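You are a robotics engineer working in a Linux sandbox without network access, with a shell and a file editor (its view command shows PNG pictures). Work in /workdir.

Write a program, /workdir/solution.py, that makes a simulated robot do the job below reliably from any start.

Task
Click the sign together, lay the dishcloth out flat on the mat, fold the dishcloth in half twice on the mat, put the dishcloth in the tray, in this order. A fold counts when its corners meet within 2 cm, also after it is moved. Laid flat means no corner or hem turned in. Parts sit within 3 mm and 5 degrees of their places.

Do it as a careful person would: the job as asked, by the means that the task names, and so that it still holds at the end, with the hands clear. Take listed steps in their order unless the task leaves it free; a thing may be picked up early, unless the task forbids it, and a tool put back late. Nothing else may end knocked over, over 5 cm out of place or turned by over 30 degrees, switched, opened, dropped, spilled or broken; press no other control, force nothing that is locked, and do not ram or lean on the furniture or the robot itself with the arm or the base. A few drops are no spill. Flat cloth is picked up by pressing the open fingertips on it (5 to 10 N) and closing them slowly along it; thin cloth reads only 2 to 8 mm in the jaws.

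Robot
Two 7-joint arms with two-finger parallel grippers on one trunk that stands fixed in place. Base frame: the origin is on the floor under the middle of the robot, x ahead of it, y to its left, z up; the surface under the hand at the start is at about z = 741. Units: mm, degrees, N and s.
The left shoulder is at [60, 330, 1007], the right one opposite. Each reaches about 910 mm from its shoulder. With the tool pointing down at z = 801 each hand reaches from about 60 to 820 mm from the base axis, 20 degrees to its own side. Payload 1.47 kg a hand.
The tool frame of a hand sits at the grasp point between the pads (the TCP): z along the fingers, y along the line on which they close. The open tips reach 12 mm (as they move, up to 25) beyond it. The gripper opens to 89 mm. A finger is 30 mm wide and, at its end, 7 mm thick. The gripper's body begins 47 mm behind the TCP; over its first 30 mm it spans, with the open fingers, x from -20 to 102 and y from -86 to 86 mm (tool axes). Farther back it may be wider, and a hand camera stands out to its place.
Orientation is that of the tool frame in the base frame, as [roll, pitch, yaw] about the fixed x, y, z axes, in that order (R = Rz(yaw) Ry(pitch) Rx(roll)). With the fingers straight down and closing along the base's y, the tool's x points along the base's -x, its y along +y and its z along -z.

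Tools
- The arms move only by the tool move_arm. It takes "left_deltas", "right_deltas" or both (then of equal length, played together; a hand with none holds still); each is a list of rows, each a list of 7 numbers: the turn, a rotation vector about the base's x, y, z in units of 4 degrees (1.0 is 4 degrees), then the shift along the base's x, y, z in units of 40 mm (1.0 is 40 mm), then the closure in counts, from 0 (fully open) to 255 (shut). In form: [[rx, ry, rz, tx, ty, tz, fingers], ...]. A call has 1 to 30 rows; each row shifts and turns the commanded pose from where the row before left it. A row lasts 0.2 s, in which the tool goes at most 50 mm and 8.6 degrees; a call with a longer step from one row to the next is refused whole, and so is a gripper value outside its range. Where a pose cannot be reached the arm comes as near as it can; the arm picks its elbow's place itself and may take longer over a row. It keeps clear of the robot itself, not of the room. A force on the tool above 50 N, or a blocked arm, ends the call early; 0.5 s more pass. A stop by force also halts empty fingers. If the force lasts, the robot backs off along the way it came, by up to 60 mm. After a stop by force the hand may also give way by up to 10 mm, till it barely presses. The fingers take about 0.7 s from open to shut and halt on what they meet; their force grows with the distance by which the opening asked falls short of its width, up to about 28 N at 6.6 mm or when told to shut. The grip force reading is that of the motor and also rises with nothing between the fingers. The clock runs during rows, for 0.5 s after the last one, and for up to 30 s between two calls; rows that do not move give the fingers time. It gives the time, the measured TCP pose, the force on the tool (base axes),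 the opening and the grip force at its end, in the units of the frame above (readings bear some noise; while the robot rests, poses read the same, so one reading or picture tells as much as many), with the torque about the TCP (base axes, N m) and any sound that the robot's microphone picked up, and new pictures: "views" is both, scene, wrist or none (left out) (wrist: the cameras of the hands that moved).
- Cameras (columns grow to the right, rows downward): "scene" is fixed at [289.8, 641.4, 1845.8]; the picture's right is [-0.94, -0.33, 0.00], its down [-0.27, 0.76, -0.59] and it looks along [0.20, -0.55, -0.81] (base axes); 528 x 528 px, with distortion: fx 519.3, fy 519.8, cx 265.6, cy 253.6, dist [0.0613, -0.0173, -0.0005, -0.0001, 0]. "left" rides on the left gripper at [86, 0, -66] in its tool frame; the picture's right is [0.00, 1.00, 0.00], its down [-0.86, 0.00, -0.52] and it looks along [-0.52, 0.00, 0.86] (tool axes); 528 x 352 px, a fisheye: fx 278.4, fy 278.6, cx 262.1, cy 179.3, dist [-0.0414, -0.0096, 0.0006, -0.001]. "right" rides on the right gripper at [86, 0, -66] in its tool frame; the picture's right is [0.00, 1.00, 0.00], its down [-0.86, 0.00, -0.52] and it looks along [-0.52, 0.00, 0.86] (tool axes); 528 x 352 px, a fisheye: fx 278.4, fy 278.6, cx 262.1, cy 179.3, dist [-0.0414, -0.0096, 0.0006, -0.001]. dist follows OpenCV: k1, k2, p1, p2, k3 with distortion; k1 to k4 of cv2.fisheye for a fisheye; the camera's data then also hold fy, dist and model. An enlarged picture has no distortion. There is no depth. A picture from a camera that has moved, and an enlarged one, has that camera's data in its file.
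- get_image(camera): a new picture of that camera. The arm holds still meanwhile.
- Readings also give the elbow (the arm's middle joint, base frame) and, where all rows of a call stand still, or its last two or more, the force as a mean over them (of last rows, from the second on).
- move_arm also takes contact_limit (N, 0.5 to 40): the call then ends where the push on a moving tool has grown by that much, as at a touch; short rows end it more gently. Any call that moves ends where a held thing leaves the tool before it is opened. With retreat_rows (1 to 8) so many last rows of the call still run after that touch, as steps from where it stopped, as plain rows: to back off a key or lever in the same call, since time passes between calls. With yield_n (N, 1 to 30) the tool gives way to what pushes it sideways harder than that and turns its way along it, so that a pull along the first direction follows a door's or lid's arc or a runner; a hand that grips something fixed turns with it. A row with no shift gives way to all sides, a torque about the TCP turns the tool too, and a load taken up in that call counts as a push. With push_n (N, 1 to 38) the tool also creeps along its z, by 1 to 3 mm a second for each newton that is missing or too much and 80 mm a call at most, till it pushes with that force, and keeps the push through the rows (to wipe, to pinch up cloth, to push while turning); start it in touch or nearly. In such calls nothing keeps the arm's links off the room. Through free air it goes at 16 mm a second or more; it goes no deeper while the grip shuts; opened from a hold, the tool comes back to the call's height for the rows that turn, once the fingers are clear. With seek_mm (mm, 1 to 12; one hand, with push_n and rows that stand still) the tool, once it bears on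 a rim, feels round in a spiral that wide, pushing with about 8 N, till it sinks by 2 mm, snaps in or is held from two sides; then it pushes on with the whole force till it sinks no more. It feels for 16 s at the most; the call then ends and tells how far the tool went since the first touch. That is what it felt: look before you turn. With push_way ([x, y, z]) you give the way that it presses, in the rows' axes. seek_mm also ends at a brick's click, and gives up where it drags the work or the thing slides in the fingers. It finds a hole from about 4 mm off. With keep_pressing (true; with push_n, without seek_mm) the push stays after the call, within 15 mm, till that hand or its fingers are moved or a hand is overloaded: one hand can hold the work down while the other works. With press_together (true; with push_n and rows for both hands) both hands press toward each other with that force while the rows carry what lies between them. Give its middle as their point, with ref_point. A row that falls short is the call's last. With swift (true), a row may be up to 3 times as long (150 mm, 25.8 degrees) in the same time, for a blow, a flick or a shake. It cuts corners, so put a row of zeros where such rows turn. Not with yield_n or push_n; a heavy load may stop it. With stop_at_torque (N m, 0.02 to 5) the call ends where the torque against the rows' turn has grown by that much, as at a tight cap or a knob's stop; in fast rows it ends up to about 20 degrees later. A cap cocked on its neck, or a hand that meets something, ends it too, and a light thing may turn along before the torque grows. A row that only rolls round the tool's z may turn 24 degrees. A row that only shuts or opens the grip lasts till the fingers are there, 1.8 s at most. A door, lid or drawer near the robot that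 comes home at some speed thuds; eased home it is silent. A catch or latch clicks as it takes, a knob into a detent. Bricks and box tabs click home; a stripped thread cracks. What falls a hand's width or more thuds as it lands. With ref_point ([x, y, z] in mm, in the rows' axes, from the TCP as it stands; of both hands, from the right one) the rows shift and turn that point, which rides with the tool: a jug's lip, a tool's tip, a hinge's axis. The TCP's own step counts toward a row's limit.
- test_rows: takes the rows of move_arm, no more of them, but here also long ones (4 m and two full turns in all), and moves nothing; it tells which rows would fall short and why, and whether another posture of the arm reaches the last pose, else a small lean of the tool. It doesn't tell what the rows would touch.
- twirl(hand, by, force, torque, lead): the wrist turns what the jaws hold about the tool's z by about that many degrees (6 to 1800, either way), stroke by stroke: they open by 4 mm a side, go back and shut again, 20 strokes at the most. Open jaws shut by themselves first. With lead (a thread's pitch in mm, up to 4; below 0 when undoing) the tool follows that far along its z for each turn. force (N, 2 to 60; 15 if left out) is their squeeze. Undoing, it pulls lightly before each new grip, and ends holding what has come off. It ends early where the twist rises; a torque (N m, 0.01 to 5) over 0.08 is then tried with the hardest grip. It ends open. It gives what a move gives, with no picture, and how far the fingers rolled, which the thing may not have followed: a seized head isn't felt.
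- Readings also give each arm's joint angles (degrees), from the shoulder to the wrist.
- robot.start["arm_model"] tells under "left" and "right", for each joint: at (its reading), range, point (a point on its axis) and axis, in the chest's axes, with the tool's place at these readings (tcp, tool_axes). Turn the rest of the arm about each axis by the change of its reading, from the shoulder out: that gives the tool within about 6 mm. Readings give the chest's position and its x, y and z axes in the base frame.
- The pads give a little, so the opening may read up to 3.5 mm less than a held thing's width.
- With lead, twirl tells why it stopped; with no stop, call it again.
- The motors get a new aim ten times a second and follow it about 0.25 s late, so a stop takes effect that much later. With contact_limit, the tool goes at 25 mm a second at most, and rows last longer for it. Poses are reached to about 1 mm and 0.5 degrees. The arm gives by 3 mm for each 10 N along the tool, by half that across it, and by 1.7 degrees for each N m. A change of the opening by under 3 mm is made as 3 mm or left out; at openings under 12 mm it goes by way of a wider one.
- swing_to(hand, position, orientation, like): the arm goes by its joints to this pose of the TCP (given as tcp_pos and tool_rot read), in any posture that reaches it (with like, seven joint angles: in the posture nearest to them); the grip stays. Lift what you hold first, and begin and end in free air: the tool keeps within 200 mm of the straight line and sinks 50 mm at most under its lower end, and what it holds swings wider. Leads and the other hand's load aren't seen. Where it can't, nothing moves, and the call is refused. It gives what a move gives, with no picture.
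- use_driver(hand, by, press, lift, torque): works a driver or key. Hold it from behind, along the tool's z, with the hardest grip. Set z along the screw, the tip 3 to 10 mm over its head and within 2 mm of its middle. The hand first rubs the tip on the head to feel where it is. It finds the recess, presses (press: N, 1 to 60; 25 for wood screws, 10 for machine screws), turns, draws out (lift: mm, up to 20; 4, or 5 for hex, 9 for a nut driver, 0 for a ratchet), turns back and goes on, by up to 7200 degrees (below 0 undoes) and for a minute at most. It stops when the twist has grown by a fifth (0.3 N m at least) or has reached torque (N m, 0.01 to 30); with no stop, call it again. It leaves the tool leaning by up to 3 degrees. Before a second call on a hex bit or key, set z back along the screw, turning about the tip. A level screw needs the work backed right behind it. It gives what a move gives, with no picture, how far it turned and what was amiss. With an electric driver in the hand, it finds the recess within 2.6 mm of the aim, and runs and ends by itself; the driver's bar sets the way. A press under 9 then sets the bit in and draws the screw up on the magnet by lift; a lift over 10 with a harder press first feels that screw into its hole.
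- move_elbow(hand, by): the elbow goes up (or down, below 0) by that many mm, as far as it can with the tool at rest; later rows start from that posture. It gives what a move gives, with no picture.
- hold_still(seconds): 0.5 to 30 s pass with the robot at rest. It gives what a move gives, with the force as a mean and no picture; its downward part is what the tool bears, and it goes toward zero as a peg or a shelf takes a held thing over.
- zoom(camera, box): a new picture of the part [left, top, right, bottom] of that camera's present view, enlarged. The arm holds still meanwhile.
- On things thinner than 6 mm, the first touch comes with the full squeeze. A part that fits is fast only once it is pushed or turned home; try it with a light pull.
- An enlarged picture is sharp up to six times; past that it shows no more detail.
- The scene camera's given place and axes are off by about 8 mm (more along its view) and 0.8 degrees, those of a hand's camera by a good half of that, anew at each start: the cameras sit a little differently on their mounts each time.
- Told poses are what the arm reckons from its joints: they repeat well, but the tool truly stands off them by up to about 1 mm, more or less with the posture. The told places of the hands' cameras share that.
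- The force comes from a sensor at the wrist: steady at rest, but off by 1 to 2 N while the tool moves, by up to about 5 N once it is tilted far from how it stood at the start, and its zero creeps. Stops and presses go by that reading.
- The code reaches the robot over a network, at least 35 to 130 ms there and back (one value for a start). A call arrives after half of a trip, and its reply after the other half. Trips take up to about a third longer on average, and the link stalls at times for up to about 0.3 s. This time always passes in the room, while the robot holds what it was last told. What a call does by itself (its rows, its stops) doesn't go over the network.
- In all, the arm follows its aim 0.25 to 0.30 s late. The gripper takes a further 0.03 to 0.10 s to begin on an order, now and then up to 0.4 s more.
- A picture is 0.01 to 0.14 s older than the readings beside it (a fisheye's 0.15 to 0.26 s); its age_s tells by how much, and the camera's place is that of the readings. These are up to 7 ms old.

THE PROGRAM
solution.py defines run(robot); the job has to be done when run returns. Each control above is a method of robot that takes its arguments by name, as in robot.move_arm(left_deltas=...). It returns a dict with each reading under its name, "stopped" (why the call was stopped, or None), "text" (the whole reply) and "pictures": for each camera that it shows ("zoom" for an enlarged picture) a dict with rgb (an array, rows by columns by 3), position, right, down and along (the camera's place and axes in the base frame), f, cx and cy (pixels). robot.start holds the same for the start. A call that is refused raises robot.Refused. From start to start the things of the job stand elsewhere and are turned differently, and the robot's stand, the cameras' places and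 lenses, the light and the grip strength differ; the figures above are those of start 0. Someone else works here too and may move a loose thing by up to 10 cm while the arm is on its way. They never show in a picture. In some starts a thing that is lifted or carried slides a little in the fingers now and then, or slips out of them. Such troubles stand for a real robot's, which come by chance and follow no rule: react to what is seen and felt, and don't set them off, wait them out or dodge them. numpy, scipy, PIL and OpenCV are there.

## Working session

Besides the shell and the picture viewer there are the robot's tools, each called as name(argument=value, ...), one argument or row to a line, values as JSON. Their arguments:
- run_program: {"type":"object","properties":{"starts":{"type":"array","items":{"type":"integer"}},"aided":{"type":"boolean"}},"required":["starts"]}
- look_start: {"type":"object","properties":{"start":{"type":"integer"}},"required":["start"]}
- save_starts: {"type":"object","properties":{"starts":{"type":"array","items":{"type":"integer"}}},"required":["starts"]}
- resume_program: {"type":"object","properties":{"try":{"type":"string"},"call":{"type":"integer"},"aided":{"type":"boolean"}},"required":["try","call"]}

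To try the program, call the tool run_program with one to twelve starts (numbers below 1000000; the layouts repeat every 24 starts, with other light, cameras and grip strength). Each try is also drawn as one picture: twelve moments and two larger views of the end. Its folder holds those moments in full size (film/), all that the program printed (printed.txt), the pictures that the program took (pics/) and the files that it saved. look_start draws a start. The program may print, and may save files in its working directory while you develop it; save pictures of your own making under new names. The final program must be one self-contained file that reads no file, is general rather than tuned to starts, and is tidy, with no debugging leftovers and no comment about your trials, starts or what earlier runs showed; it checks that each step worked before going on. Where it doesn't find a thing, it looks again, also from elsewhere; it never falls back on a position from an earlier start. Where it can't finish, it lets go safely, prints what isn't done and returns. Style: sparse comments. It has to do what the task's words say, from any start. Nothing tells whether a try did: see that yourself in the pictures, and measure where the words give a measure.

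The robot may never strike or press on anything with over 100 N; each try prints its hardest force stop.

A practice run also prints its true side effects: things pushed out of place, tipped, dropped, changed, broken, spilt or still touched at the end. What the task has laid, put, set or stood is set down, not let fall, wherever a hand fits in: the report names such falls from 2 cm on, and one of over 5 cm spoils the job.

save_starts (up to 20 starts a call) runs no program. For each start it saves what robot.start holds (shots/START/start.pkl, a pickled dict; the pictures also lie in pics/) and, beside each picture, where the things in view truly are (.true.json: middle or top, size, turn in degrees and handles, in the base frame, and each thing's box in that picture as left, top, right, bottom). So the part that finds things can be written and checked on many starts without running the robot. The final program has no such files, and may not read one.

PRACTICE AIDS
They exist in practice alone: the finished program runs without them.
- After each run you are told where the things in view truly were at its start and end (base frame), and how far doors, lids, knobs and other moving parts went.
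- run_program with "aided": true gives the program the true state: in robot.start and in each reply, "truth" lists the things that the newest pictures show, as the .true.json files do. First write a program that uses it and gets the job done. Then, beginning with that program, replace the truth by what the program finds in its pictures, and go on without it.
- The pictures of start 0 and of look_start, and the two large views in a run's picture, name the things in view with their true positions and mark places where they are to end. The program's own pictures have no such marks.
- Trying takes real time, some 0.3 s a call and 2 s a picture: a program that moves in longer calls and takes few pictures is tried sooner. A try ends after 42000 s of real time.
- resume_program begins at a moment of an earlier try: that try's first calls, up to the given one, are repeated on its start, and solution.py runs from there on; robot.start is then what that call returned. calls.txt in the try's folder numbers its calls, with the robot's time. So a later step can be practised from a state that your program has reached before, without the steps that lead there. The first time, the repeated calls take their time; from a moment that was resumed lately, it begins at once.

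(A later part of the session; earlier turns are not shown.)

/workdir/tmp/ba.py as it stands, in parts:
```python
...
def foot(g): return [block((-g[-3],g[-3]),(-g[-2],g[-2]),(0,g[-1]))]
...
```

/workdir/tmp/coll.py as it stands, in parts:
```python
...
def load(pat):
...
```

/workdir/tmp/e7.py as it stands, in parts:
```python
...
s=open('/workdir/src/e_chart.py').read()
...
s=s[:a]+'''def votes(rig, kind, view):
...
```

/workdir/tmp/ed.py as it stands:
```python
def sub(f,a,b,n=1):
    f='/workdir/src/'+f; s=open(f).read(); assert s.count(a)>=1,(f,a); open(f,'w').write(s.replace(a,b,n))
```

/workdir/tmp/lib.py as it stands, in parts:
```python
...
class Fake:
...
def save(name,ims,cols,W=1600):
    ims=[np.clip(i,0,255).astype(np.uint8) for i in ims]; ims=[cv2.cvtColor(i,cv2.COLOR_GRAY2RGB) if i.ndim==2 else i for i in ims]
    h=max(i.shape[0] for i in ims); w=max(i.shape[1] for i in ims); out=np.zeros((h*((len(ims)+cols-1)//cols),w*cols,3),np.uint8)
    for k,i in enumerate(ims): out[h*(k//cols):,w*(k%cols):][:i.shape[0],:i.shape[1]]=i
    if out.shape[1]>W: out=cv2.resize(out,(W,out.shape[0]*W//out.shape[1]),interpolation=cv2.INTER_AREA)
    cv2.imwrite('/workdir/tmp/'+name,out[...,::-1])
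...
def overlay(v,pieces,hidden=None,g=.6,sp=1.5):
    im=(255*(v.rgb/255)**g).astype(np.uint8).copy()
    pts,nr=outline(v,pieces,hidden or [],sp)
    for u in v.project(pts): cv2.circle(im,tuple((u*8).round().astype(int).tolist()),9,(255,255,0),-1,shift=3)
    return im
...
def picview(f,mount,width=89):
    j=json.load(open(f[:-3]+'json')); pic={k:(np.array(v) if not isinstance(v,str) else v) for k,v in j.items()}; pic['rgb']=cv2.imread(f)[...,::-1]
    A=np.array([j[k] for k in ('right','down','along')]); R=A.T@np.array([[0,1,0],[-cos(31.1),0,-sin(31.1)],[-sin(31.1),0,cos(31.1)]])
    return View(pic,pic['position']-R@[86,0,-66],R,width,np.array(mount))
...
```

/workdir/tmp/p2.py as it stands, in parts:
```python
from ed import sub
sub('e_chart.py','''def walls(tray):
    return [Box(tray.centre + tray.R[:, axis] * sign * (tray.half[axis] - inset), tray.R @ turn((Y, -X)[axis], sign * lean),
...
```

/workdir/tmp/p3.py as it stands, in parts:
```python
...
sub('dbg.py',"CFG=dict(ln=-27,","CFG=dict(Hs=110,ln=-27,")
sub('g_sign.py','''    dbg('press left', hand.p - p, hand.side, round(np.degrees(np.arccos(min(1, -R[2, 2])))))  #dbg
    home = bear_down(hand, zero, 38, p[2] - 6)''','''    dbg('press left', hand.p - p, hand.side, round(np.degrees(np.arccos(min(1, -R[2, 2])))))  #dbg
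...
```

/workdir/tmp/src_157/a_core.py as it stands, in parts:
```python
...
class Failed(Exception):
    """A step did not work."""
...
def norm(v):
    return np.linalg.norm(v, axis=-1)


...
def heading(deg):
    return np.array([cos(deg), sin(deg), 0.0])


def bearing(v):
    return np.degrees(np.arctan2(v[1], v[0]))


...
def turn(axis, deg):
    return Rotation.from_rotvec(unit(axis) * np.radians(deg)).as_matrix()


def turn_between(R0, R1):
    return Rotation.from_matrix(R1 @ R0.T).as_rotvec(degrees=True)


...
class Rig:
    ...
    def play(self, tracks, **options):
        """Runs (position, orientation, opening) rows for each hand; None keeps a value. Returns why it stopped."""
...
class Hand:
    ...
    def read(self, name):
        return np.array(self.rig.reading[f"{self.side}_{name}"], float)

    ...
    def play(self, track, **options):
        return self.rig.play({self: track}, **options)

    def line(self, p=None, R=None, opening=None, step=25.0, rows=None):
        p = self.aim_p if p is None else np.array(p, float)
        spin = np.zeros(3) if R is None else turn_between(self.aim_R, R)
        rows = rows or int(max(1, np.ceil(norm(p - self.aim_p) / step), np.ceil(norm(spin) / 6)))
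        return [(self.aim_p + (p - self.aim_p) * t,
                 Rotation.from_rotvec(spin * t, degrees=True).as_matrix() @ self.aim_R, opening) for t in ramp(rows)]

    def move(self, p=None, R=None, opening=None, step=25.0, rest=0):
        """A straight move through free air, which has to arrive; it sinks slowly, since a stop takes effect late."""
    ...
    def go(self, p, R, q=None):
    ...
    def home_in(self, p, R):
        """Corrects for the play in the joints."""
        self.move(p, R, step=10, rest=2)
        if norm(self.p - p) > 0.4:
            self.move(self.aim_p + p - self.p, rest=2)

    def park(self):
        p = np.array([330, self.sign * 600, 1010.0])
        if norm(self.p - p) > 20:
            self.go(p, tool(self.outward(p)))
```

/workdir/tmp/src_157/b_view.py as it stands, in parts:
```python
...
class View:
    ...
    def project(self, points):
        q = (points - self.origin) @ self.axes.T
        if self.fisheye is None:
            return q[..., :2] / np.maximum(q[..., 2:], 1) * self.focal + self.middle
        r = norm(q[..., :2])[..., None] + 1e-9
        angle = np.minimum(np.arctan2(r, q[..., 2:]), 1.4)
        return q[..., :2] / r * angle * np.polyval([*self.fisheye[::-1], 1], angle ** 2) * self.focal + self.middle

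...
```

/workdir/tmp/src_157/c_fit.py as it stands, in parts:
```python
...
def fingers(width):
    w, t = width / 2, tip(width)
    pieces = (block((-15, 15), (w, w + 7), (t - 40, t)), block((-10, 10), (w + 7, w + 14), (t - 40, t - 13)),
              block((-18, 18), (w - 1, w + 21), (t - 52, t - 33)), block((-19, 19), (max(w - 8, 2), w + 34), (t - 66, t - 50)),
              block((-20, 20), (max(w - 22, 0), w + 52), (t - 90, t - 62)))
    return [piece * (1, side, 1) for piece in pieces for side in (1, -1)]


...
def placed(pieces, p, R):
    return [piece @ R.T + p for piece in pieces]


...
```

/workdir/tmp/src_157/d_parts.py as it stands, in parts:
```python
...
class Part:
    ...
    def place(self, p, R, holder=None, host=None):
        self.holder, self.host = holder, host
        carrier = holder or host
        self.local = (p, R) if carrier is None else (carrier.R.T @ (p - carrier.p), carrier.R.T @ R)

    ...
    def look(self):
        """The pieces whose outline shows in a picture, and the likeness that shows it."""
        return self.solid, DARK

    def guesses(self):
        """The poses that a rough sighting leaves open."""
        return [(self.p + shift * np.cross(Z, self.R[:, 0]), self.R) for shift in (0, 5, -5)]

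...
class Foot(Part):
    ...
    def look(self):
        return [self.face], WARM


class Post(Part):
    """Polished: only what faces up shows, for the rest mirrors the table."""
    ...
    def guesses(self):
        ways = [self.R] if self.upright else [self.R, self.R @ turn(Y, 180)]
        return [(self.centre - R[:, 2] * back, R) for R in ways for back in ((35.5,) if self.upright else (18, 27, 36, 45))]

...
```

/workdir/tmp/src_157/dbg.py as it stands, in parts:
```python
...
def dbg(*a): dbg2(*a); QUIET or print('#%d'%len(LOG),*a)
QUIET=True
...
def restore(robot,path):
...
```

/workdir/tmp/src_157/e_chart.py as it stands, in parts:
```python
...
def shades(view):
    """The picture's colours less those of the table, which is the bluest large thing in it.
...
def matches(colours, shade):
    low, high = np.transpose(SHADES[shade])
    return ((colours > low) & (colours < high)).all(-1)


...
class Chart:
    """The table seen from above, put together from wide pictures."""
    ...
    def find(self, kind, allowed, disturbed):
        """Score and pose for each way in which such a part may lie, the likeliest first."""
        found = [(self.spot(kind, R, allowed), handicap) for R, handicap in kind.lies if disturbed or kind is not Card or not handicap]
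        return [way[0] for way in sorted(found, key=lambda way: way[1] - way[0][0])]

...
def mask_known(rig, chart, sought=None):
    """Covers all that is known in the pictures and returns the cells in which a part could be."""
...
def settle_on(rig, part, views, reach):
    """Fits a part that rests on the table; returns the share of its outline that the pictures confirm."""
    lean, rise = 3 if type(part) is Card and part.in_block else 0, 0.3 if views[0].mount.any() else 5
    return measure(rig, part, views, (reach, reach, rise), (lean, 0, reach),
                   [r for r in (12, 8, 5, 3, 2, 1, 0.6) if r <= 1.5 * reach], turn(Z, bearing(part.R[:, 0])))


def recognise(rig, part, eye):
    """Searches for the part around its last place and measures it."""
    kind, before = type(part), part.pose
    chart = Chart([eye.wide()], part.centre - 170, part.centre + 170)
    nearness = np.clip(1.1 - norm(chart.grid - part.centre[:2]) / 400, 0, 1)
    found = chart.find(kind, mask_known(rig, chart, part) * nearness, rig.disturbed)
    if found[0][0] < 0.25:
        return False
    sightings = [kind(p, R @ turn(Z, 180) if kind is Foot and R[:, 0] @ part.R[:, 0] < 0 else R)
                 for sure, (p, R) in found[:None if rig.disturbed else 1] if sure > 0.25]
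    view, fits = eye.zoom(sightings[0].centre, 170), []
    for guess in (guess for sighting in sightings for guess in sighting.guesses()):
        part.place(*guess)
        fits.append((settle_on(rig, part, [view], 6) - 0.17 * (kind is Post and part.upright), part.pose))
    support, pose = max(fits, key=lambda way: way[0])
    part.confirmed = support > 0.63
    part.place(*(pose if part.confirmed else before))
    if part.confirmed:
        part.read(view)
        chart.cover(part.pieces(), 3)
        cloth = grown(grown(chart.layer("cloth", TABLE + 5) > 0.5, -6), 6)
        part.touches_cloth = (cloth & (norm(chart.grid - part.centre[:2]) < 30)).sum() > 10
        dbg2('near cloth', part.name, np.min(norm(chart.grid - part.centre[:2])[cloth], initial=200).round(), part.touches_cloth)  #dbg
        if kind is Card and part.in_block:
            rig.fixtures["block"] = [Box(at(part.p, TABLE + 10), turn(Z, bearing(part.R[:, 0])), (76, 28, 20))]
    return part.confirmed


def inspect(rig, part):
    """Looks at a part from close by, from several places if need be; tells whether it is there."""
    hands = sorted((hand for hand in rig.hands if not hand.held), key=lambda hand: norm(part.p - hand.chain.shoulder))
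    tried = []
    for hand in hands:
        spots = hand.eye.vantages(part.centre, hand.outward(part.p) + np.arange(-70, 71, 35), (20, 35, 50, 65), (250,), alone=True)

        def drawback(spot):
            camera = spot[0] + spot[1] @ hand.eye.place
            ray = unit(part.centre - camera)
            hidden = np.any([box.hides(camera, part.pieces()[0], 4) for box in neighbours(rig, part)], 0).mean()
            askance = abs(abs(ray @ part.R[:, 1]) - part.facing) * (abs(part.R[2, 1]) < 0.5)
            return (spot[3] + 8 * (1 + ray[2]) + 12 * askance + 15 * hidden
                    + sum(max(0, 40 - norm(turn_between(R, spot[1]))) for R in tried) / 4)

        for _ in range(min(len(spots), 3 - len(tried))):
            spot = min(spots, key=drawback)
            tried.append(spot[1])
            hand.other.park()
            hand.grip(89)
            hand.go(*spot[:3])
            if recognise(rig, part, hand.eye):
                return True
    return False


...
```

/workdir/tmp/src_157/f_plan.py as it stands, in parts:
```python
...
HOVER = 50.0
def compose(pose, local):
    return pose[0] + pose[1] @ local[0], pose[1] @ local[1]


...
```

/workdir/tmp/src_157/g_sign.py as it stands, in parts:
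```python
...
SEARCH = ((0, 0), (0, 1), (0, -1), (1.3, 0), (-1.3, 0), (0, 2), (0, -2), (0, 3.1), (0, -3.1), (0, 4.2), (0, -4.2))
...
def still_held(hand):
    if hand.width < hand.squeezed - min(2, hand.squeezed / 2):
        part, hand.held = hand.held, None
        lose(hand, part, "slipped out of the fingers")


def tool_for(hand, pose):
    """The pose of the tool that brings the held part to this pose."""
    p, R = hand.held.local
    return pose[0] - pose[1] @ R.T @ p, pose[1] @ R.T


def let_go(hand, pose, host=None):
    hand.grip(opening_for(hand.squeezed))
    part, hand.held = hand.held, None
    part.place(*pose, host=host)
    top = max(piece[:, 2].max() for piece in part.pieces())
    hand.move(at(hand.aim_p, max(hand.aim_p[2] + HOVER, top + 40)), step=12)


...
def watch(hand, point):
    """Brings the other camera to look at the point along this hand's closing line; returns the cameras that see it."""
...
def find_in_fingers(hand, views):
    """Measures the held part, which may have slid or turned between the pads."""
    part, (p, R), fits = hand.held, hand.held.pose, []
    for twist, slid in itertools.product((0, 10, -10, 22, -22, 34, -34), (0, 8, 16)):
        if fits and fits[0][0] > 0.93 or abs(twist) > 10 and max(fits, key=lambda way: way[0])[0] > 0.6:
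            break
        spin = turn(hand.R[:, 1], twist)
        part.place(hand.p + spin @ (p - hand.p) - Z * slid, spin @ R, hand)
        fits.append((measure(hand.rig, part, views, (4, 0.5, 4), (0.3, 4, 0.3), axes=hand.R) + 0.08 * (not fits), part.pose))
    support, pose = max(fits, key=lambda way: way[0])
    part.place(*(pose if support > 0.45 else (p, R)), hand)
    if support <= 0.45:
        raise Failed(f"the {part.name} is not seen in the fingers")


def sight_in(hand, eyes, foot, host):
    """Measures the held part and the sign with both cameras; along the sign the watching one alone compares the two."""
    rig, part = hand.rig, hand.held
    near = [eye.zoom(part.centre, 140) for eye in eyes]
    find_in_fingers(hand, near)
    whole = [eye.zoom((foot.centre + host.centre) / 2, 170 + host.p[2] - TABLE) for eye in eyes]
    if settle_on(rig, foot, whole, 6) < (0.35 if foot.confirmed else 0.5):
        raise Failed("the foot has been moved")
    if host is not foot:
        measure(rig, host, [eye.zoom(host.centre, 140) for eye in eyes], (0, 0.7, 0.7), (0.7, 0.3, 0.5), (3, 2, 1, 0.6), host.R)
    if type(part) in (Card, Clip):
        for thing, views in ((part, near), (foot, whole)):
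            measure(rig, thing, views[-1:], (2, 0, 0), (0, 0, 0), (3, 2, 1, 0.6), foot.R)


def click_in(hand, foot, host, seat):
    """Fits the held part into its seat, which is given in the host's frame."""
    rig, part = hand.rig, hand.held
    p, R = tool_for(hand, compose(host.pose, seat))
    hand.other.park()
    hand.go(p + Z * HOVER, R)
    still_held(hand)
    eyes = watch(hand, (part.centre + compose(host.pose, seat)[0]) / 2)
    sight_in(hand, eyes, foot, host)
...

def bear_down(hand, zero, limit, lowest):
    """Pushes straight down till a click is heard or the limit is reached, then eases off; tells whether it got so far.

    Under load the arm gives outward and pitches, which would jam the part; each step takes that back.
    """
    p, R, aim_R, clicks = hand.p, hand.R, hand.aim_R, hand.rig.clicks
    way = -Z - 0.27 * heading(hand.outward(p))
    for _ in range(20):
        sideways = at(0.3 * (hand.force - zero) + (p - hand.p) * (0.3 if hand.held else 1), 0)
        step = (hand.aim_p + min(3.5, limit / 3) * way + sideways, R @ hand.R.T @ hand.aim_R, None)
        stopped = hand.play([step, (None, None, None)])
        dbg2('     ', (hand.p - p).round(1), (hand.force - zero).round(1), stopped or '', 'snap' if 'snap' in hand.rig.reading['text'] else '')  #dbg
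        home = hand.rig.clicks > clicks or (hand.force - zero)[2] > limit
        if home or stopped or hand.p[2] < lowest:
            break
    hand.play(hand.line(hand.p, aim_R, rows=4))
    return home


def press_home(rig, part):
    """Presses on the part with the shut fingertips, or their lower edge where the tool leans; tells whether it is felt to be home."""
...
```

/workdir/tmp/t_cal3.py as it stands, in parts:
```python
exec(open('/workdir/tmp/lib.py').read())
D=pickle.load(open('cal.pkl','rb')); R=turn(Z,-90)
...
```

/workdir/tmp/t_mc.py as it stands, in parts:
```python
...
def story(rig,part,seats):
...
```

View /workdir/tmp/a.png

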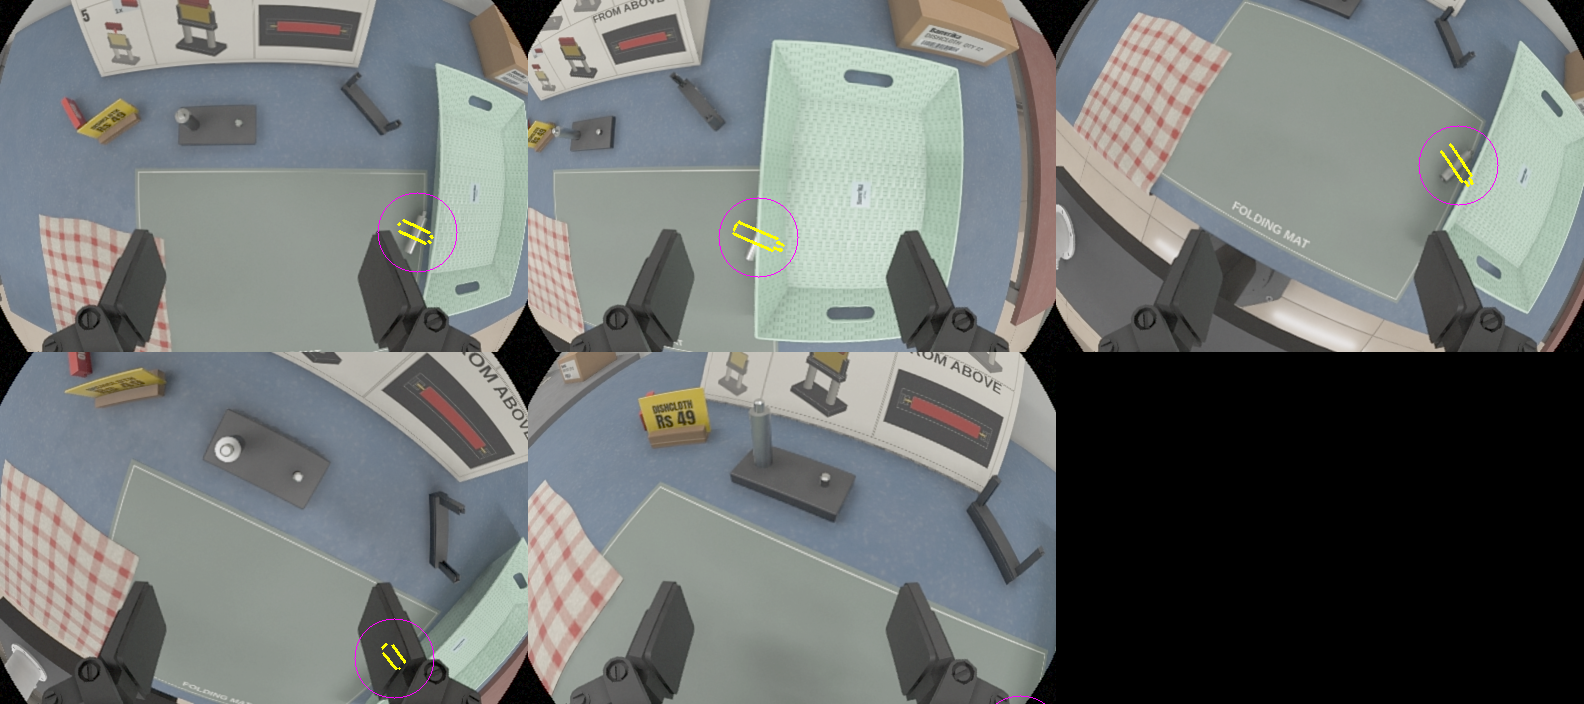

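```bash
cd /workdir/tmp; cat > e2.py <<'P'
from ed import sub
sub('e_chart.py','''    view, fits = eye.zoom(sightings[0].centre, 170), []
    for guess in (guess for sighting in sightings for guess in sighting.guesses()):
        part.place(*guess)
        fits.append((settle_on(rig, part, [view], 6) - 0.17 * (kind is Post and part.upright), part.pose))
    support, pose = max(fits, key=lambda way: way[0])
''','''    view = eye.zoom(sightings[0].centre, 170)
    support, pose = max((best_fit(rig, part, sighting, view) for sighting in sightings), key=lambda way: way[0])
''')
sub('e_chart.py','''def recognise(rig, part, eye):''','''def best_fit(rig, part, sighting, view):
    """Support and pose of the part near a rough sighting; a partial fit, as of a half-hidden part, serves as a new sighting."""
    fits = []
    for _ in range(3):
        for guess in sighting.guesses():
            part.place(*guess)
            fits.append((settle_on(rig, part, [view], 6) - 0.17 * (type(part) is Post and part.upright), part.pose))
        support, pose = max(fits, key=lambda way: way[0])
        former, sighting = sighting, type(part)(*pose)
        if not 0.35 < support < 0.8 or norm(sighting.centre - former.centre) < 4:
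            break
    return support, pose


def recognise(rig, part, eye):''')
P
python3 e2.py; cat > t_p170.py <<'P'
exec(open('/workdir/tmp/lib.py').read())
import os; os.chdir('/workdir/tmp'); QUIET=False
D='/workdir/runs/157_start170/'
rig=restore(Fake(2),D+'huntstate371.pkl'); rig.strayed=True
class E:
    def __init__(s,w,z): s.w,s.z=w,z
    def wide(s): return picview(D+'pics/%s_right.png'%s.w,rig.right.eye.mount)
    def zoom(s,*a): return picview(D+'pics/%s_zoom.png'%s.z,rig.right.eye.mount)
ims=[]
t=Post(np.array([558,-306,750.])-heading(-23)*35.5,turn(Z,-23)@turn(Y,90))
for f in ('305','309','313'):
    v=picview(D+'pics/%s_right.png'%f,rig.right.eye.mount); u=v.project(t.centre).astype(int); print(f,u,v.origin.round())
    im=(255*(v.rgb/255)**.7).astype(np.uint8); m=matches(shades(v),'steel'); im2=im.copy(); im2[m]=(255,0,0)
    for i in (im,im2): ims.append(cv2.resize(i[max(0,u[1]-70):u[1]+70,u[0]-70:u[0]+70],None,fx=2.5,fy=2.5))
    part=Post(np.array([540,-292,740.]),np.eye(3)); chart=Chart([v],part.centre-170,part.centre+170)
    print([(round(float(s),2),Post(*p).centre.round(),round(bearing(p[1][:,2]))) for s,p in chart.find(Post,mask_known(rig,chart,part),True)])
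part=Post(np.array([540,-292,740.]),np.eye(3)); rig.parts.append(part)
print(recognise(rig,part,E('309','310')),part.centre,bearing(part.R[:,2]))
save('a.png',ims,6,1600)
P
rm -f a.png; python3 t_p170.py; rm -f m[0-9]*.jpg
```

```text
305 [397 252] [ 628. -101. 1023.]
[(0.14, array([ 648., -160.,  749.]), 100), (0.18, array([ 392., -156.,  776.]), 0)]
309 [193 296] [ 633. -104. 1024.]
[(0.67, array([ 548., -298.,  749.]), 160), (0.83, array([ 558., -266.,  776.]), 0)]
313 [428  44] [ 630.  -95. 1024.]
[(0.05, array([ 516., -300.,  749.]), 40), (0.2, array([ 392., -200.,  776.]), 0)]
True [ 558.93 -298.45  749.48] 158.00876045694136
```

View /workdir/tmp/a.png

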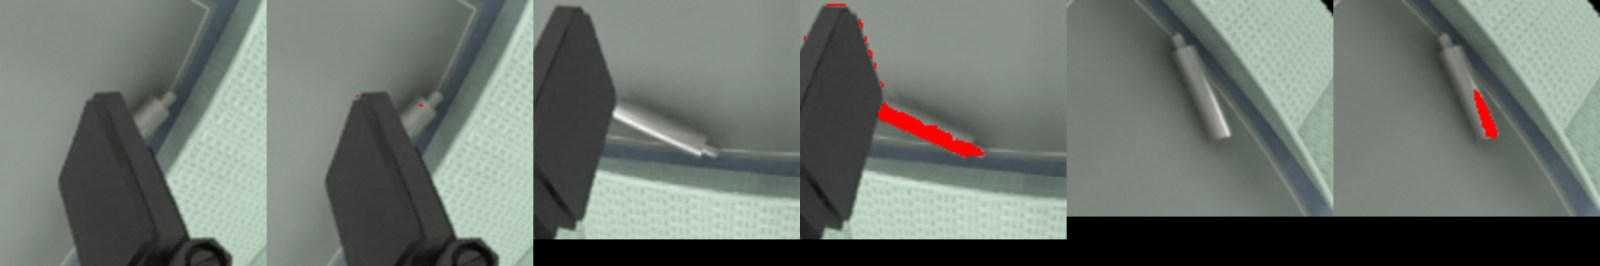

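```bash
cd /workdir/runs/157_start170; python3 - <<'P'
import glob,json
L=[l.split() for l in open('calls.txt') if l.split() and l.split()[-1] in('zoom','get_image')]
F=[f for f in sorted(glob.glob('pics/*.json')) if 'true' not in f and not f.startswith('pics/000')]
print(len(L),len(F))
for f in F:
    n=int(f[5:8])
    if 262<n<350:
        j=json.load(open(f)); print(f[5:-5],[round(x) for x in j['position']],end=' | ')
print(); print([(l[0],l[-1][0]) for l in L if 255<int(l[0])<375])
P
```

```text
120 120
286_zoom [528, 50, 970] | 291_zoom [793, -65, 913] | 305_right [630, -101, 1025] | 309_right [634, -102, 1025] | 310_zoom [634, -102, 1025] | 313_right [630, -96, 1026] | 319_left [430, 400, 1130] | 322_left [640, 420, 1130] | 325_left [640, 140, 1129] | 331_right [640, -61, 1130] | 334_right [641, -350, 1129] | 337_right [442, -129, 1130] | 340_right [740, 19, 1012] | 341_zoom [740, 19, 1012] | 347_right [546, -81, 939] | 348_zoom [546, -81, 939] | 
[('266', 'g'), ('269', 'g'), ('270', 'z'), ('273', 'g'), ('279', 'g'), ('282', 'g'), ('285', 'g'), ('290', 'g'), ('293', 'g'), ('296', 'g'), ('299', 'g'), ('300', 'z'), ('305', 'g'), ('306', 'z'), ('312', 'g'), ('313', 'z'), ('316', 'g'), ('317', 'z'), ('320', 'g'), ('323', 'g'), ('326', 'g'), ('331', 'g'), ('334', 'g'), ('337', 'g'), ('340', 'g'), ('343', 'g'), ('344', 'z'), ('347', 'g'), ('352', 'g'), ('353', 'z'), ('358', 'g'), ('359', 'z'), ('365', 'g'), ('366', 'z'), ('370', 'g'), ('371', 'z')]
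```

```bash
cd /workdir/tmp; ls ../runs/157_start170/pics/*.png | sed 's/.*\///' | awk -F_ '$1>=350 && $1<=410' | tr '\n' ' '; cat > t_p170.py <<'P'
exec(open('/workdir/tmp/lib.py').read())
import os,sys; os.chdir('/workdir/tmp'); QUIET=False
D='/workdir/runs/157_start170/'
rig=restore(Fake(2),D+'huntstate371.pkl'); rig.strayed=True
class E:
    def __init__(s,w,z): s.w,s.z=w,z
    def wide(s): return picview(D+'pics/%s_right.png'%s.w,rig.right.eye.mount)
    def zoom(s,*a): return picview(D+'pics/%s_zoom.png'%s.z,rig.right.eye.mount)
ims=[]
t=Post(np.array([558,-306,750.])-heading(-23)*35.5,turn(Z,-23)@turn(Y,90))
N=sorted(int(f.split('/')[-1][:3]) for f in glob.glob(D+'pics/*_zoom.png'))
z=[n for n in N if n>375][0]; print(z)
for w,z in ((309,310),(z-1,z)):
    part=Post(np.array([540,-292,740.]),np.eye(3)); rig.parts.append(part); e=E(w,z)
    print(recognise(rig,part,e),part.centre,bearing(part.R[:,2])); v=e.zoom()
    ims+=[overlay(v,placed(part.look()[0],*part.pose)),overlay(v,placed(t.look()[0],*t.pose))]; rig.parts.remove(part)
save('a.png',ims,4,1600)
P
rm -f a.png; python3 t_p170.py; rm -f m[0-9]*.jpg
```

```text
354_left.png 355_zoom.png 358_left.png 359_zoom.png 363_left.png 366_left.png 369_left.png 374_right.png 377_right.png 380_right.png 384_right.png 387_right.png 388_zoom.png 391_right.png 396_left.png 397_zoom.png 403_left.png 404_zoom.png 410_right.png 388
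True [ 558.93 -298.45  749.48] 158.00876045694136
True [ 557.96 -306.3   749.  ] -22.9031109786579
```

View /workdir/tmp/a.png

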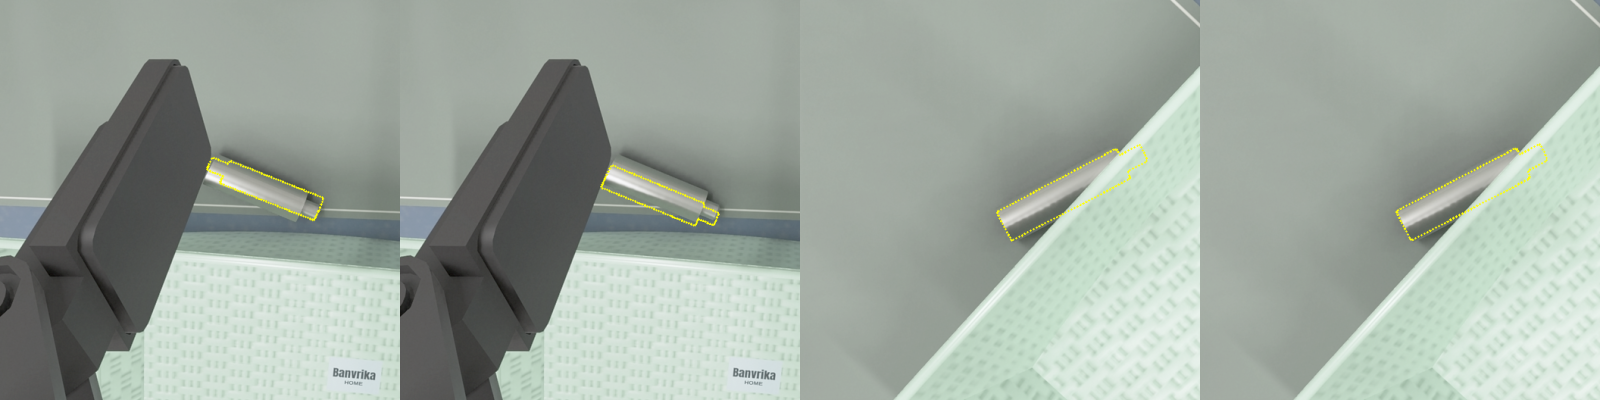

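```bash
cd /workdir/tmp; cat >> t_p170.py <<'P'
e=E(309,310); v=e.zoom(); part=Post(np.array([540,-292,740.]),np.eye(3)); rig.parts.append(part); MUTE=[]
s=Post(np.array([548,-298,749.])-heading(160)*35.5,turn(Z,160)@turn(Y,90))
for s in (s,Post(np.array([559,-298.5,749.])-heading(158)*35.5,turn(Z,158)@turn(Y,90))):
  for g in s.guesses():
    part.place(*g); print(round(settle_on(rig,part,[v],6),2),part.centre.round(1),round(bearing(part.R[:,2])))
  print()
P
python3 t_p170.py; rm -f m[0-9]*.jpg
```

```text
388
True [ 558.93 -298.45  749.48] 158.00876045694136
True [ 557.96 -306.3   749.  ] -22.9031109786579
0.43 [ 533.4 -287.6  749.3] 157
0.52 [ 541.6 -291.1  749.4] 157
0.74 [ 550.1 -294.5  749.7] 157
0.78 [ 558.9 -298.5  749.5] 158
0.77 [ 559.9 -298.7  749.5] -23
0.78 [ 559.9 -298.7  749.5] -23
0.55 [ 550.8 -295.6  749.4] -20
0.41 [ 539.9 -292.   749.2] -17

0.73 [ 550.1 -294.5  749.7] 157
0.73 [ 550.1 -294.5  749.7] 157
0.77 [ 558.9 -298.4  749.5] 158
0.61 [ 565.2 -301.1  749.3] 158
0.74 [ 569.4 -302.8  749.4] -23
0.74 [ 569.4 -302.8  749.4] -23
0.77 [ 559.9 -298.7  749.5] -23
0.56 [ 551.  -295.1  749.3] -24
```

```bash
cd /workdir/tmp; cat > e3.py <<'P'
from ed import sub
sub('e_chart.py','''    """Looks at a part from close by, from several places if need be; tells whether it is there."""
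    hands = sorted((hand for hand in rig.hands if not hand.held), key=lambda hand: norm(part.p - hand.chain.shoulder))
    tried = []
''','''    """Looks at a part from close by, from several places if need be, and once more if it lies far off; tells whether it is there."""
    hands = sorted((hand for hand in rig.hands if not hand.held), key=lambda hand: norm(part.p - hand.chain.shoulder))
    tried, expected = [], part.centre
''')
sub('e_chart.py','''            if recognise(rig, part, hand.eye):
                return True
''','''            if recognise(rig, part, hand.eye):
                return not again or norm(part.centre - expected) < 70 or inspect(rig, part, False)
''')
sub('e_chart.py','def inspect(rig, part):','def inspect(rig, part, again=True):')
sub('g_sign.py','''def click_in(hand, foot, host, seat):''','''def has_slid(hand, eyes):
    """Measures the held part again; tells whether it sits differently in the fingers."""
    part, (p, R) = hand.held, hand.held.local
    still_held(hand)
    with contextlib.suppress(Failed):
        find_in_fingers(hand, [eye.zoom(part.centre, 140) for eye in eyes])
    dbg('slid?', (part.local[0] - p).round(1), turn_between(R, part.local[1]).round(1))  #dbg
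    if norm(part.local[0] - p) < 2.5 and norm(turn_between(R, part.local[1])) < 3:
        part.local = p, R
        return False
    return True


def feel_in(hand, eyes, pose):
    """Lowers the held part at places around its seat till it enters; returns the force reading from before the touch."""
    rig, part, clicks = hand.rig, hand.held, hand.rig.clicks
    p, R = tool_for(hand, pose)
    stops, resists, zero = [], part.resists, hand.force
    if hand.play(hand.line(p + Z * (part.travel + 5), step=2.5), contact_limit=4) and rig.clicks == clicks:
        if not has_slid(hand, eyes):
            raise Failed(f"the {part.name} meets something above its seat")
        return None
    for along, across in SEARCH[:7 if type(part) is Card else None]:
        if rig.clicks > clicks:
            return zero
        hand.home_in(p + pose[1] @ (along, across, 0) + Z * (part.travel + 5), R)
        zero = hand.force
        hand.play(hand.line(hand.aim_p - Z * (part.travel + 6), step=2), contact_limit=3)
        dbg(part.name, along, across, 'left', hand.p - p, hand.force)  #dbg
        if hand.p[2] > p[2] + resists:
            bear_down(hand, zero, 6, p[2])
            dbg('  pushed', hand.p - p, hand.force)  #dbg
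        if hand.p[2] < p[2] + resists:
            return zero
        stops.append(hand.p[2] - p[2])
        resists = part.resists + max(0, np.median(stops) - part.travel - 2) * (len(stops) > 1)
        if len(stops) % 3 == 2 and has_slid(hand, eyes):
            return None
    raise Failed(f"the {part.name} does not go in")


def click_in(hand, foot, host, seat):''')
P
echo; sed -n '/^def story/,/^if __name__/p' t_mc.py
```

```text
def story(rig,part,seats):
    out=[]
    for _ in range(6):
        spot=free_spot(rig); w=plan(rig,part,seats,spot)
        if w: return out+[w[0].side[0]+('F' if w[3] else 'S')]
        if type(part) is Card and plan_hand_over(rig,part,seats,spot): return out+['HO']
        try: s=way_out(rig,part,spot)
        except Failed: return out+['STUCK']
        d=s.track[-1][0]-s.track[0][0]; part.place(part.p+d,part.R); out.append('drag%s t%d'%(fmt(d[:2]),np.degrees(np.arccos(-s.track[0][1][2,2]))))
    return out+['LOOP']
if __name__=='__main__':
```

```bash
cd /workdir/tmp; cat > e3.py <<'P'
from ed import sub
sub('e_chart.py','''    """Looks at a part from close by, from several places if need be; tells whether it is there."""
    hands = sorted((hand for hand in rig.hands if not hand.held), key=lambda hand: norm(part.p - hand.chain.shoulder))
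    tried = []
''','''    """Looks at a part from close by, from several places if need be, and anew if it lies far off; tells whether it is there."""
    hands = sorted((hand for hand in rig.hands if not hand.held), key=lambda hand: norm(part.p - hand.chain.shoulder))
    tried, expected = [], part.centre
''')
sub('e_chart.py','''            if recognise(rig, part, hand.eye):
                return True
''','''            if recognise(rig, part, hand.eye):
                return not anew or norm(part.centre - expected) < 70 or inspect(rig, part, False)
''')
sub('e_chart.py','def inspect(rig, part):','def inspect(rig, part, anew=True):')
s=open('../src/g_sign.py').read()
a=s.index('def click_in('); b=s.index('def bear_down(')
s=s[:a]+'''def has_slid(hand, eyes):
    """Measures the held part again; tells whether it has come to sit differently in the fingers."""
    part, (p, R) = hand.held, hand.held.pose
    still_held(hand)
    support = find_in_fingers(hand, [eye.zoom(part.centre, 140) for eye in eyes])
    dbg('slid?', round(support, 2), (part.p - p).round(1), turn_between(R, part.R).round(1))  #dbg
    if support > 0.7 and (abs(part.p[2] - p[2]) > 2.5 or norm(turn_between(R, part.R)) > 3):
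        return True
    part.place(p, R, hand)
    return False


def feel_in(hand, eyes, pose, axes):
    """Lowers the held part at places around its seat till it enters; returns the force before that, or None if the part has slid."""
    rig, part, clicks, zero = hand.rig, hand.held, hand.rig.clicks, hand.force
    (p, R), stops, resists = tool_for(hand, pose), [], part.resists
    if hand.play(hand.line(p + Z * (part.travel + 5), step=2.5), contact_limit=4):
        if rig.clicks > clicks:
            return zero
        if has_slid(hand, eyes):
            return None
        raise Failed(f"the {part.name} meets something above its seat")
    for along, across in SEARCH[:7 if type(part) is Card else None]:
        hand.home_in(p + axes @ (along, across, 0) + Z * (part.travel + 5), R)
        zero = hand.force
        hand.play(hand.line(hand.aim_p - Z * (part.travel + 6), step=2), contact_limit=3)
        dbg(part.name, along, across, 'left', hand.p - p, hand.force)  #dbg
        if hand.p[2] > p[2] + resists and rig.clicks == clicks:
            bear_down(hand, zero, 6, p[2])
            dbg('  pushed', hand.p - p, hand.force)  #dbg
        if hand.p[2] < p[2] + resists or rig.clicks > clicks:
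            return zero
        stops.append(hand.p[2] - p[2])
        resists = part.resists + max(0, np.median(stops) - part.travel - 2) * (len(stops) > 1)
        if len(stops) % 3 == 2 and has_slid(hand, eyes):
            return None
    raise Failed(f"the {part.name} does not go in")


def click_in(hand, foot, host, seat):
    """Fits the held part into its seat, which is given in the host's frame."""
    rig, part = hand.rig, hand.held
    p, R = tool_for(hand, compose(host.pose, seat))
    hand.other.park()
    hand.go(p + Z * HOVER, R)
    still_held(hand)
    eyes = watch(hand, (part.centre + compose(host.pose, seat)[0]) / 2)
    sight_in(hand, eyes, foot, host)
    pose, clicks = compose(host.pose, seat), rig.clicks
    p, R = tool_for(hand, pose)
    hand.move(p + Z * HOVER, R)
    for _ in range(3):
        if (zero := feel_in(hand, eyes, pose, host.R)) is not None:
            break
    else:
        raise Failed(f"the {part.name} keeps sliding in the fingers")
    home = rig.clicks > clicks or bear_down(hand, zero, part.takes, tool_for(hand, pose)[0][2] - 5)
    let_go(hand, pose, host)
    if not home:
        press_home(rig, part)


'''+s[b:]
open('../src/g_sign.py','w').write(s)
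sub('g_sign.py','''    """Measures the held part, which may have slid or turned between the pads."""''','''    """Measures the held part, which may have slid or turned between the pads; returns the share of its outline that is seen."""''')
sub('g_sign.py','''    part.place(*(pose if support > 0.45 else (p, R)), hand)
    if support <= 0.45:
        raise Failed(f"the {part.name} is not seen in the fingers")
''','''    part.place(*(pose if support > 0.45 else (p, R)), hand)
    return support
''')
sub('g_sign.py','''    find_in_fingers(hand, near)
''','''    if find_in_fingers(hand, near) <= 0.45:
        raise Failed(f"the {part.name} is not seen in the fingers")
''')
P
python3 e3.py; cat > t_p171.py <<'P'
exec(open('/workdir/tmp/t_tr.py').read().split("if __name__=='__main__':\n  rig")[0])
D='/workdir/runs/157_start170/'
rig=restore(Fake(2),D+'huntstate371.pkl'); foot=rig.parts[0]
part=Post(np.array([558,-306,749.])-heading(-23)*35.5,turn(Z,-23)@turn(Y,90)); rig.parts.append(part)
seat=compose(foot.pose,(np.array([-32,0,14.]),np.eye(3)))
if norm(seat[0][:2]-[715,35])<10: seat=compose(foot.pose,(np.array([32,0,14.]),np.eye(3)))
print(story(rig,part,[(seat[0],seat[1]@turn(Z,s)) for s in part.spins]))
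P
python3 t_p171.py; cd ..; cut -c1-170 runs/157_start146/log.txt | grep -v "^#[0-9]*       " | sed -n '/PLAN frame/,/SIGN/p' | grep -v "sup 0.[0-2]" | head -120
```

```text
['drag[-43,117] t62', 'rF']
#228 PLAN frame right True
#234   meas m76 frame sup 0.95 [ 748.8 -218.5  767.8] d [-1.2 -1.   0. ] [-0.  -0.  -0.1]
#247   meas m77 frame sup 0.69 [716.5  -0.9 889.1] d [ 0.3 -0.5 -3.1] [-0.3  0.  -0.1]
#247   meas m79 frame sup 0.52 [716.7  -0.8 886.2] d [ 0.5 -0.5  2. ] [ 0.9 -0.1 -0.2]
#247   meas m81 frame sup 0.33 [716.2  -0.4 876.2] d [0. 0. 0.] [0. 0. 0.]
#247   meas m83 frame sup 0.31 [716.2  -0.1 893.5] d [0. 0. 0.] [0. 0. 0.]
#247   meas m85 frame sup 0.51 [716.5  -0.6 887.6] d [ 0.3 -0.5  2.1] [-7.4  0.1 -0.1]
#247   meas m87 frame sup 0.30 [716.2  -0.1 877.5] d [0. 0. 0.] [0. 0. 0.]
#247   meas m89 frame sup 0.69 [716.4  -1.  889.1] d [ 0.2 -0.1 -1.9] [ 9.5 -0.1 -0.2]
#249   meas m95 foot sup 0.82 [716.   -0.1 751.8] d [ 0.2 -0.4 -0.1] [-0.  -0.  -0.8]
#254 frame 0 0 left [ 0.53 -0.51 -0.75] [ 1.1 -0.5  0.7]
#265 STOP stopped in row 2 (right hand): the arm was blocked; the commanded pose is now the measured one ('l', [542.4, 20.8, 910.8], [-179.9, -78.0, -7.0], [-1.2, -0.6, -
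#277 press left [ 0.09  0.07 -0.76] left 15
#287 STOP stopped in row 2 (left hand): the arm was blocked; the commanded pose is now the measured one ('l', [723.1, 0.2, 857.3], [179.3, -15.2, -1.0], [-1.5, 0.2, 2.4],
#288 pressed [ 0.29  0.17 -0.86]
#296   meas m97 foot sup 0.69 [715.3   0.  752. ] d [-0.7  0.1  0.2] [0.  0.  1.6]
#296   meas m98 frame sup 0.86 [715.1  -0.4 841.8] d [-0.2 -0.4  0.5] [ 0.3 -0.   0.3]
#296 check frame 0.86 0.5
#300 near cloth card 164.0 False
#300  rec m105 card True [0.98 0.98 0.98 0.18 0.16 0.17] [724. 163. 778.]
#300 PLAN card left True
#306   meas m105 card sup 0.93 [727.6 160.  777.9] d [ 3.1 -2.6  0. ] [ 1.1 -2.1  0.2]
#320   meas m106 card sup 0.74 [716.    4.1 916.8] d [0.2 4.2 6.9] [0.2 0.  0.1]
#320   meas m108 card sup 0.45 [715.6   2.5 899.8] d [-0.1  2.6 -2.1] [-0.2 -0.3 -0.2]
#320   meas m110 card sup 0.46 [715.7   2.5 890.7] d [-0.1  2.6 -3.2] [-0.3 -0.2 -0.2]
#320   meas m112 card sup 0.33 [715.6  -5.5 911.7] d [0. 0. 0.] [0. 0. 0.]
#320   meas m118 card sup 0.74 [715.8   3.3 916.1] d [-0.1 -2.2  7. ] [-8.  0.  0.]
#320   meas m120 card sup 0.41 [715.9   3.9 901.6] d [-0.  -1.7  0.5] [-7.1  0.1  0.1]
#320   meas m122 card sup 0.44 [715.9   4.9 893.2] d [-0.  -0.7  0.1] [-4.   0.2  0.1]
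#322   meas m124 foot sup 0.42 [715.1  -0.4 751.8] d [-0.8 -0.3  0. ] [0.  0.  1.7]
#322 FAILED the foot has been moved < sight_in click_in mount build_sign do_sign
#329  rec m129 foot False [0.48 0.51 0.19] [715.  -0. 752.]
#333 near cloth foot 184.0 False
#333  rec m132 foot True [0.76 0.27 0.71] [717.   1. 753.]
#342   meas m132 card sup 0.75 [717.4   0.4 911.4] d [-0.7 -0.2 -0.1] [ 0.  -0.5 -0.1]
#342   meas m134 card sup 0.75 [717.4   0.4 911.4] d [-0.7 -0.2  7.9] [ 0.  -0.5 -0.1]
#342   meas m136 card sup 0.45 [717.5   0.5 894. ] d [-0.5 -0.2 -1.4] [ 0.1 -0.2 -0.1]
#342   meas m138 card sup 0.76 [717.4   0.4 911.4] d [-0.7  4.1 -1. ] [10.  -0.5 -0.1]
#342   meas m140 card sup 0.76 [717.4   0.4 911.4] d [-0.6  4.1  6.9] [10.  -0.5 -0.1]
#342   meas m144 card sup 0.75 [717.4   0.4 911.4] d [-0.7 -4.6  0.1] [-9.9 -0.4 -0.1]
#342   meas m146 card sup 0.70 [717.7  -0.2 910.5] d [-0.4 -5.3  7.2] [-8.   0.  -0.1]
#342   meas m148 card sup 0.39 [717.7   1.9 895.1] d [-0.4 -3.2 -0.2] [-2.3  0.1  0. ]
#344   meas m150 foot sup 0.43 [714.9  -0.7 752.6] d [-2.1 -1.9 -0.1] [ 0.  -0.   0.1]
#346   meas m152 frame sup 0.33 [714.9  -0.7 841.9] d [0. 0. 0.] [0. 0. 0.]
#346   meas m154 card sup 0.63 [717.4   0.4 911.4] d [ 0. -0.  0.] [ 0. -0.  0.]
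#346   meas m155 foot sup 0.34 [714.9  -0.7 752.6] d [0. 0. 0.] [0. 0. 0.]
#350 card 0 0 left [0.25 0.08 5.38] [-0.3  0.2  0. ]
#361   meas m156 foot sup 0.53 [718.4  -0.9 752.6] d [ 3.5 -0.2 -0.1] [-0.   0.  -0.1]
#361   meas m157 foot sup 0.64 [722.2   0.1 752.6] d [3.8 1.  0. ] [-0. -0. -0.]
#361   meas m158 card sup 0.84 [722.2   0.6 859.2] d [-0.   0.5 -1.9] [ 0.2 -0.  -0. ]
#361 check card 0.84 -1.9
#368 near cloth clip 200.0 False
#368  rec m165 clip True [1.   1.   1.   0.42 0.42 0.42] [749. 254. 755.]
#368 PLAN clip left True
#372   meas m165 clip sup 1.00 [748.8 254.3 755. ] d [-0.1  0.3  0.1] [ 0.  -0.   0.3]
#385   meas m166 clip sup 0.95 [714.8  -1.6 951. ] d [-0.3 -1.1  5.2] [ 0.1 -0.  -0.1]
#387   meas m168 foot sup 0.44 [718.7  -0.3 752.8] d [3.8 0.4 0.1] [ 0.   0.  -4.5]
#387 FAILED the foot has been moved < sight_in click_in mount build_sign do_sign
#396 near cloth foot 183.0 False
#396  rec m173 foot True [0.91 0.87 0.89] [717.   1. 753.]
#405   meas m173 clip sup 0.94 [717.    2.6 946.8] d [-0.3  0.8  0.2] [ 0.1 -0.   0. ]
#407   meas m175 foot sup 0.44 [718.5  -0.1 752.8] d [ 1.2 -1.3  0.1] [ 0.   0.  -4.4]
#409   meas m177 card sup 0.58 [718.3  -0.1 861.7] d [-0.2  0.   0.4] [-0.1 -0.1 -0.2]
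#409   meas m179 clip sup 0.91 [717.    2.5 946.8] d [-0. -0.  0.] [-0. -0.  0.]
#409   meas m180 foot sup 0.46 [718.5  -0.1 752.8] d [0. 0. 0.] [ 0. -0.  0.]
#413 clip 0 0 left [ 0.31  0.11 14.27] [-0.3  0.   0.4]
#417   pushed [-0.79  0.51 13.97] [-0.4  0.3  0.6]
#420 clip 0 1 left [-0.69  0.41 14.07] [-0.2 -0.3  0. ]
#424   pushed [-2.19  0.91 14.47] [-0.1 -0.3  0.2]
#426 clip 0 -1 left [ 0.91 -0.09 14.27] [-0.3  0.  -0.3]
#430   pushed [-0.59  0.21 14.17] [ 0.  -0.4  0.6]
#433 clip 1.3 0 left [ 0.51  0.81 14.37] [-0.3  0.  -0.1]
#437   pushed [-0.19  0.81 14.37] [-0.4 -0.5  0.9]
#440 clip -1.3 0 left [-0.09 -1.29 14.47] [-0.2 -0.2  0. ]
#444   pushed [-0.49 -0.89 14.37] [-0.1 -0.4  1.5]
#447 clip 0 2 left [-1.29  0.21 14.37] [-0.4 -0.2  0. ]
#451   pushed [-3.49  0.51 14.17] [-0.2 -0.7  0.4]
#454 clip 0 -2 left [ 3.01 -0.69 14.37] [-0.2  0.2  0.2]
#458   pushed [ 1.01 -0.39 14.07] [-0.1  0.   1.9]
#461 clip 0 3.1 left [-2.89  0.01 14.17] [-0.6  0.  -0.1]
#465   pushed [-4.09  0.31 14.17] [-0.6 -0.6  0.6]
#468 clip 0 -3.1 left [ 4.31  0.11 14.07] [-0.7  0.1  0.1]
#472   pushed [ 3.11  0.51 14.27] [-0.5 -0.4  0.8]
#475 clip 0 4.2 left [-3.79  0.61 14.37] [-0.4 -0.1 -0.1]
#479   pushed [-5.49  0.51 14.17] [-0.5 -0.2  0. ]
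#482 clip 0 -4.2 left [ 4.41 -0.69 11.87] [-0.5  0.   0.4]
#487   pushed [ 3.51 -0.09 11.27] [-0.2 -0.4  2.2]
#501 STOP stopped in row 2 (left hand): the arm was blocked (hand on something outside); the commanded pose is now the measured one ('l', [722.9, 9.6, 906.6], [179.8, -30
#512 press left [ 0.04 -0.04 -2.47] left 15
#514 pressed [-0.36  0.56 -5.67]
#521   meas m181 foot sup 0.53 [714.9   0.8 752.7] d [-3.6  0.9 -0.1] [-0.  -0.   4.8]
#521   meas m182 foot sup 0.58 [714.9   0.8 752.5] d [-0.  -0.  -0.1] [ 0.  -0.  -0.1]
#521 check clip 0.0 0.0
#527   meas m184 foot sup 0.62 [720.8   3.5 752.7] d [ 2.3  3.6 -0. ] [-0.  -0.   5.5]
#527 check clip 0.0 0.0
#527 FAILED the clip is not in its place < lose mount build_sign do_sign run
#546   meas m186 foot sup 0.30 [718.5  -0.1 752.8] d [0. 0. 0.] [0. 0. 0.]
#546   hull clip 0.65 [753,12,774] [[15,2,-99],[-99,1,-15],[0,100,2]]
#546   hull clip 0.65 [750,9,791] [[12,-14,-98],[99,4,12],[3,-99,14]]
#546   hull clip 0.65 [754,-6,778] [[19,-41,-89],[98,18,12],[11,-89,43]]
#546   meas m202 clip sup 0.47 [751.8  12.  769.5] d [-1.4  0.4 -4.4] [-2.3  1.7  2.9]
#546   meas m206 clip sup 0.58 [750.2   8.9 788.8] d [-0.2 -0.2 -1.7] [2.8 1.  2.8]
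#546   meas m210 clip sup 0.64 [752.2  -6.1 780.2] d [-1.5  0.3  1.9] [ 2.2 -4.3 -7.3]
#546 HUNTED clip 0.76 [752,-6,780] [[20,-40,-89],[98,5,20],[-3,-91,40]]
#550 near cloth foot 55.0 False
#550  rec m217 foot True [0.84 0.85 0.16] [715.  -0. 752.]
#550 DRAG clip right 11.952672233189643 [752,-6,780] [0,-125,0] [[100,-4,3],[-5,-82,57],[0,-57,-82]]
#564 near cloth clip 200.0 False
#564  rec m223 clip True [0.45 0.28 0.33 0.96 0.27 0.96] [767.   1. 746.]
#570 near cloth foot 183.0 False
#570  rec m226 foot True [0.81 0.82 0.2 ] [714.  -0. 752.]
#570 DRAG clip right 22.794113203263663 [767,1,746] [15,-84,0] [[-80,58,11],[42,42,80],[42,69,-58]]
#584 near cloth clip 200.0 False
#584  rec m232 clip True [0.66 0.66 0.27 1.   1.   1.  ] [786. -88. 746.]
#591 near cloth foot 182.0 False
#591  rec m235 foot True [0.9  0.17 0.69] [714.  -0. 752.]
#591 DRAG clip right 6.832649359643307 [786,-88,746] [-96,-80,0] [[50,83,23],[75,-56,35],[42,0,-91]]
#605 near cloth clip 200.0 False
#605  rec m241 clip True [0.69 0.69 0.29 1.   1.   1.  ] [ 703. -163.  746.]
#605 PLAN clip right False
```

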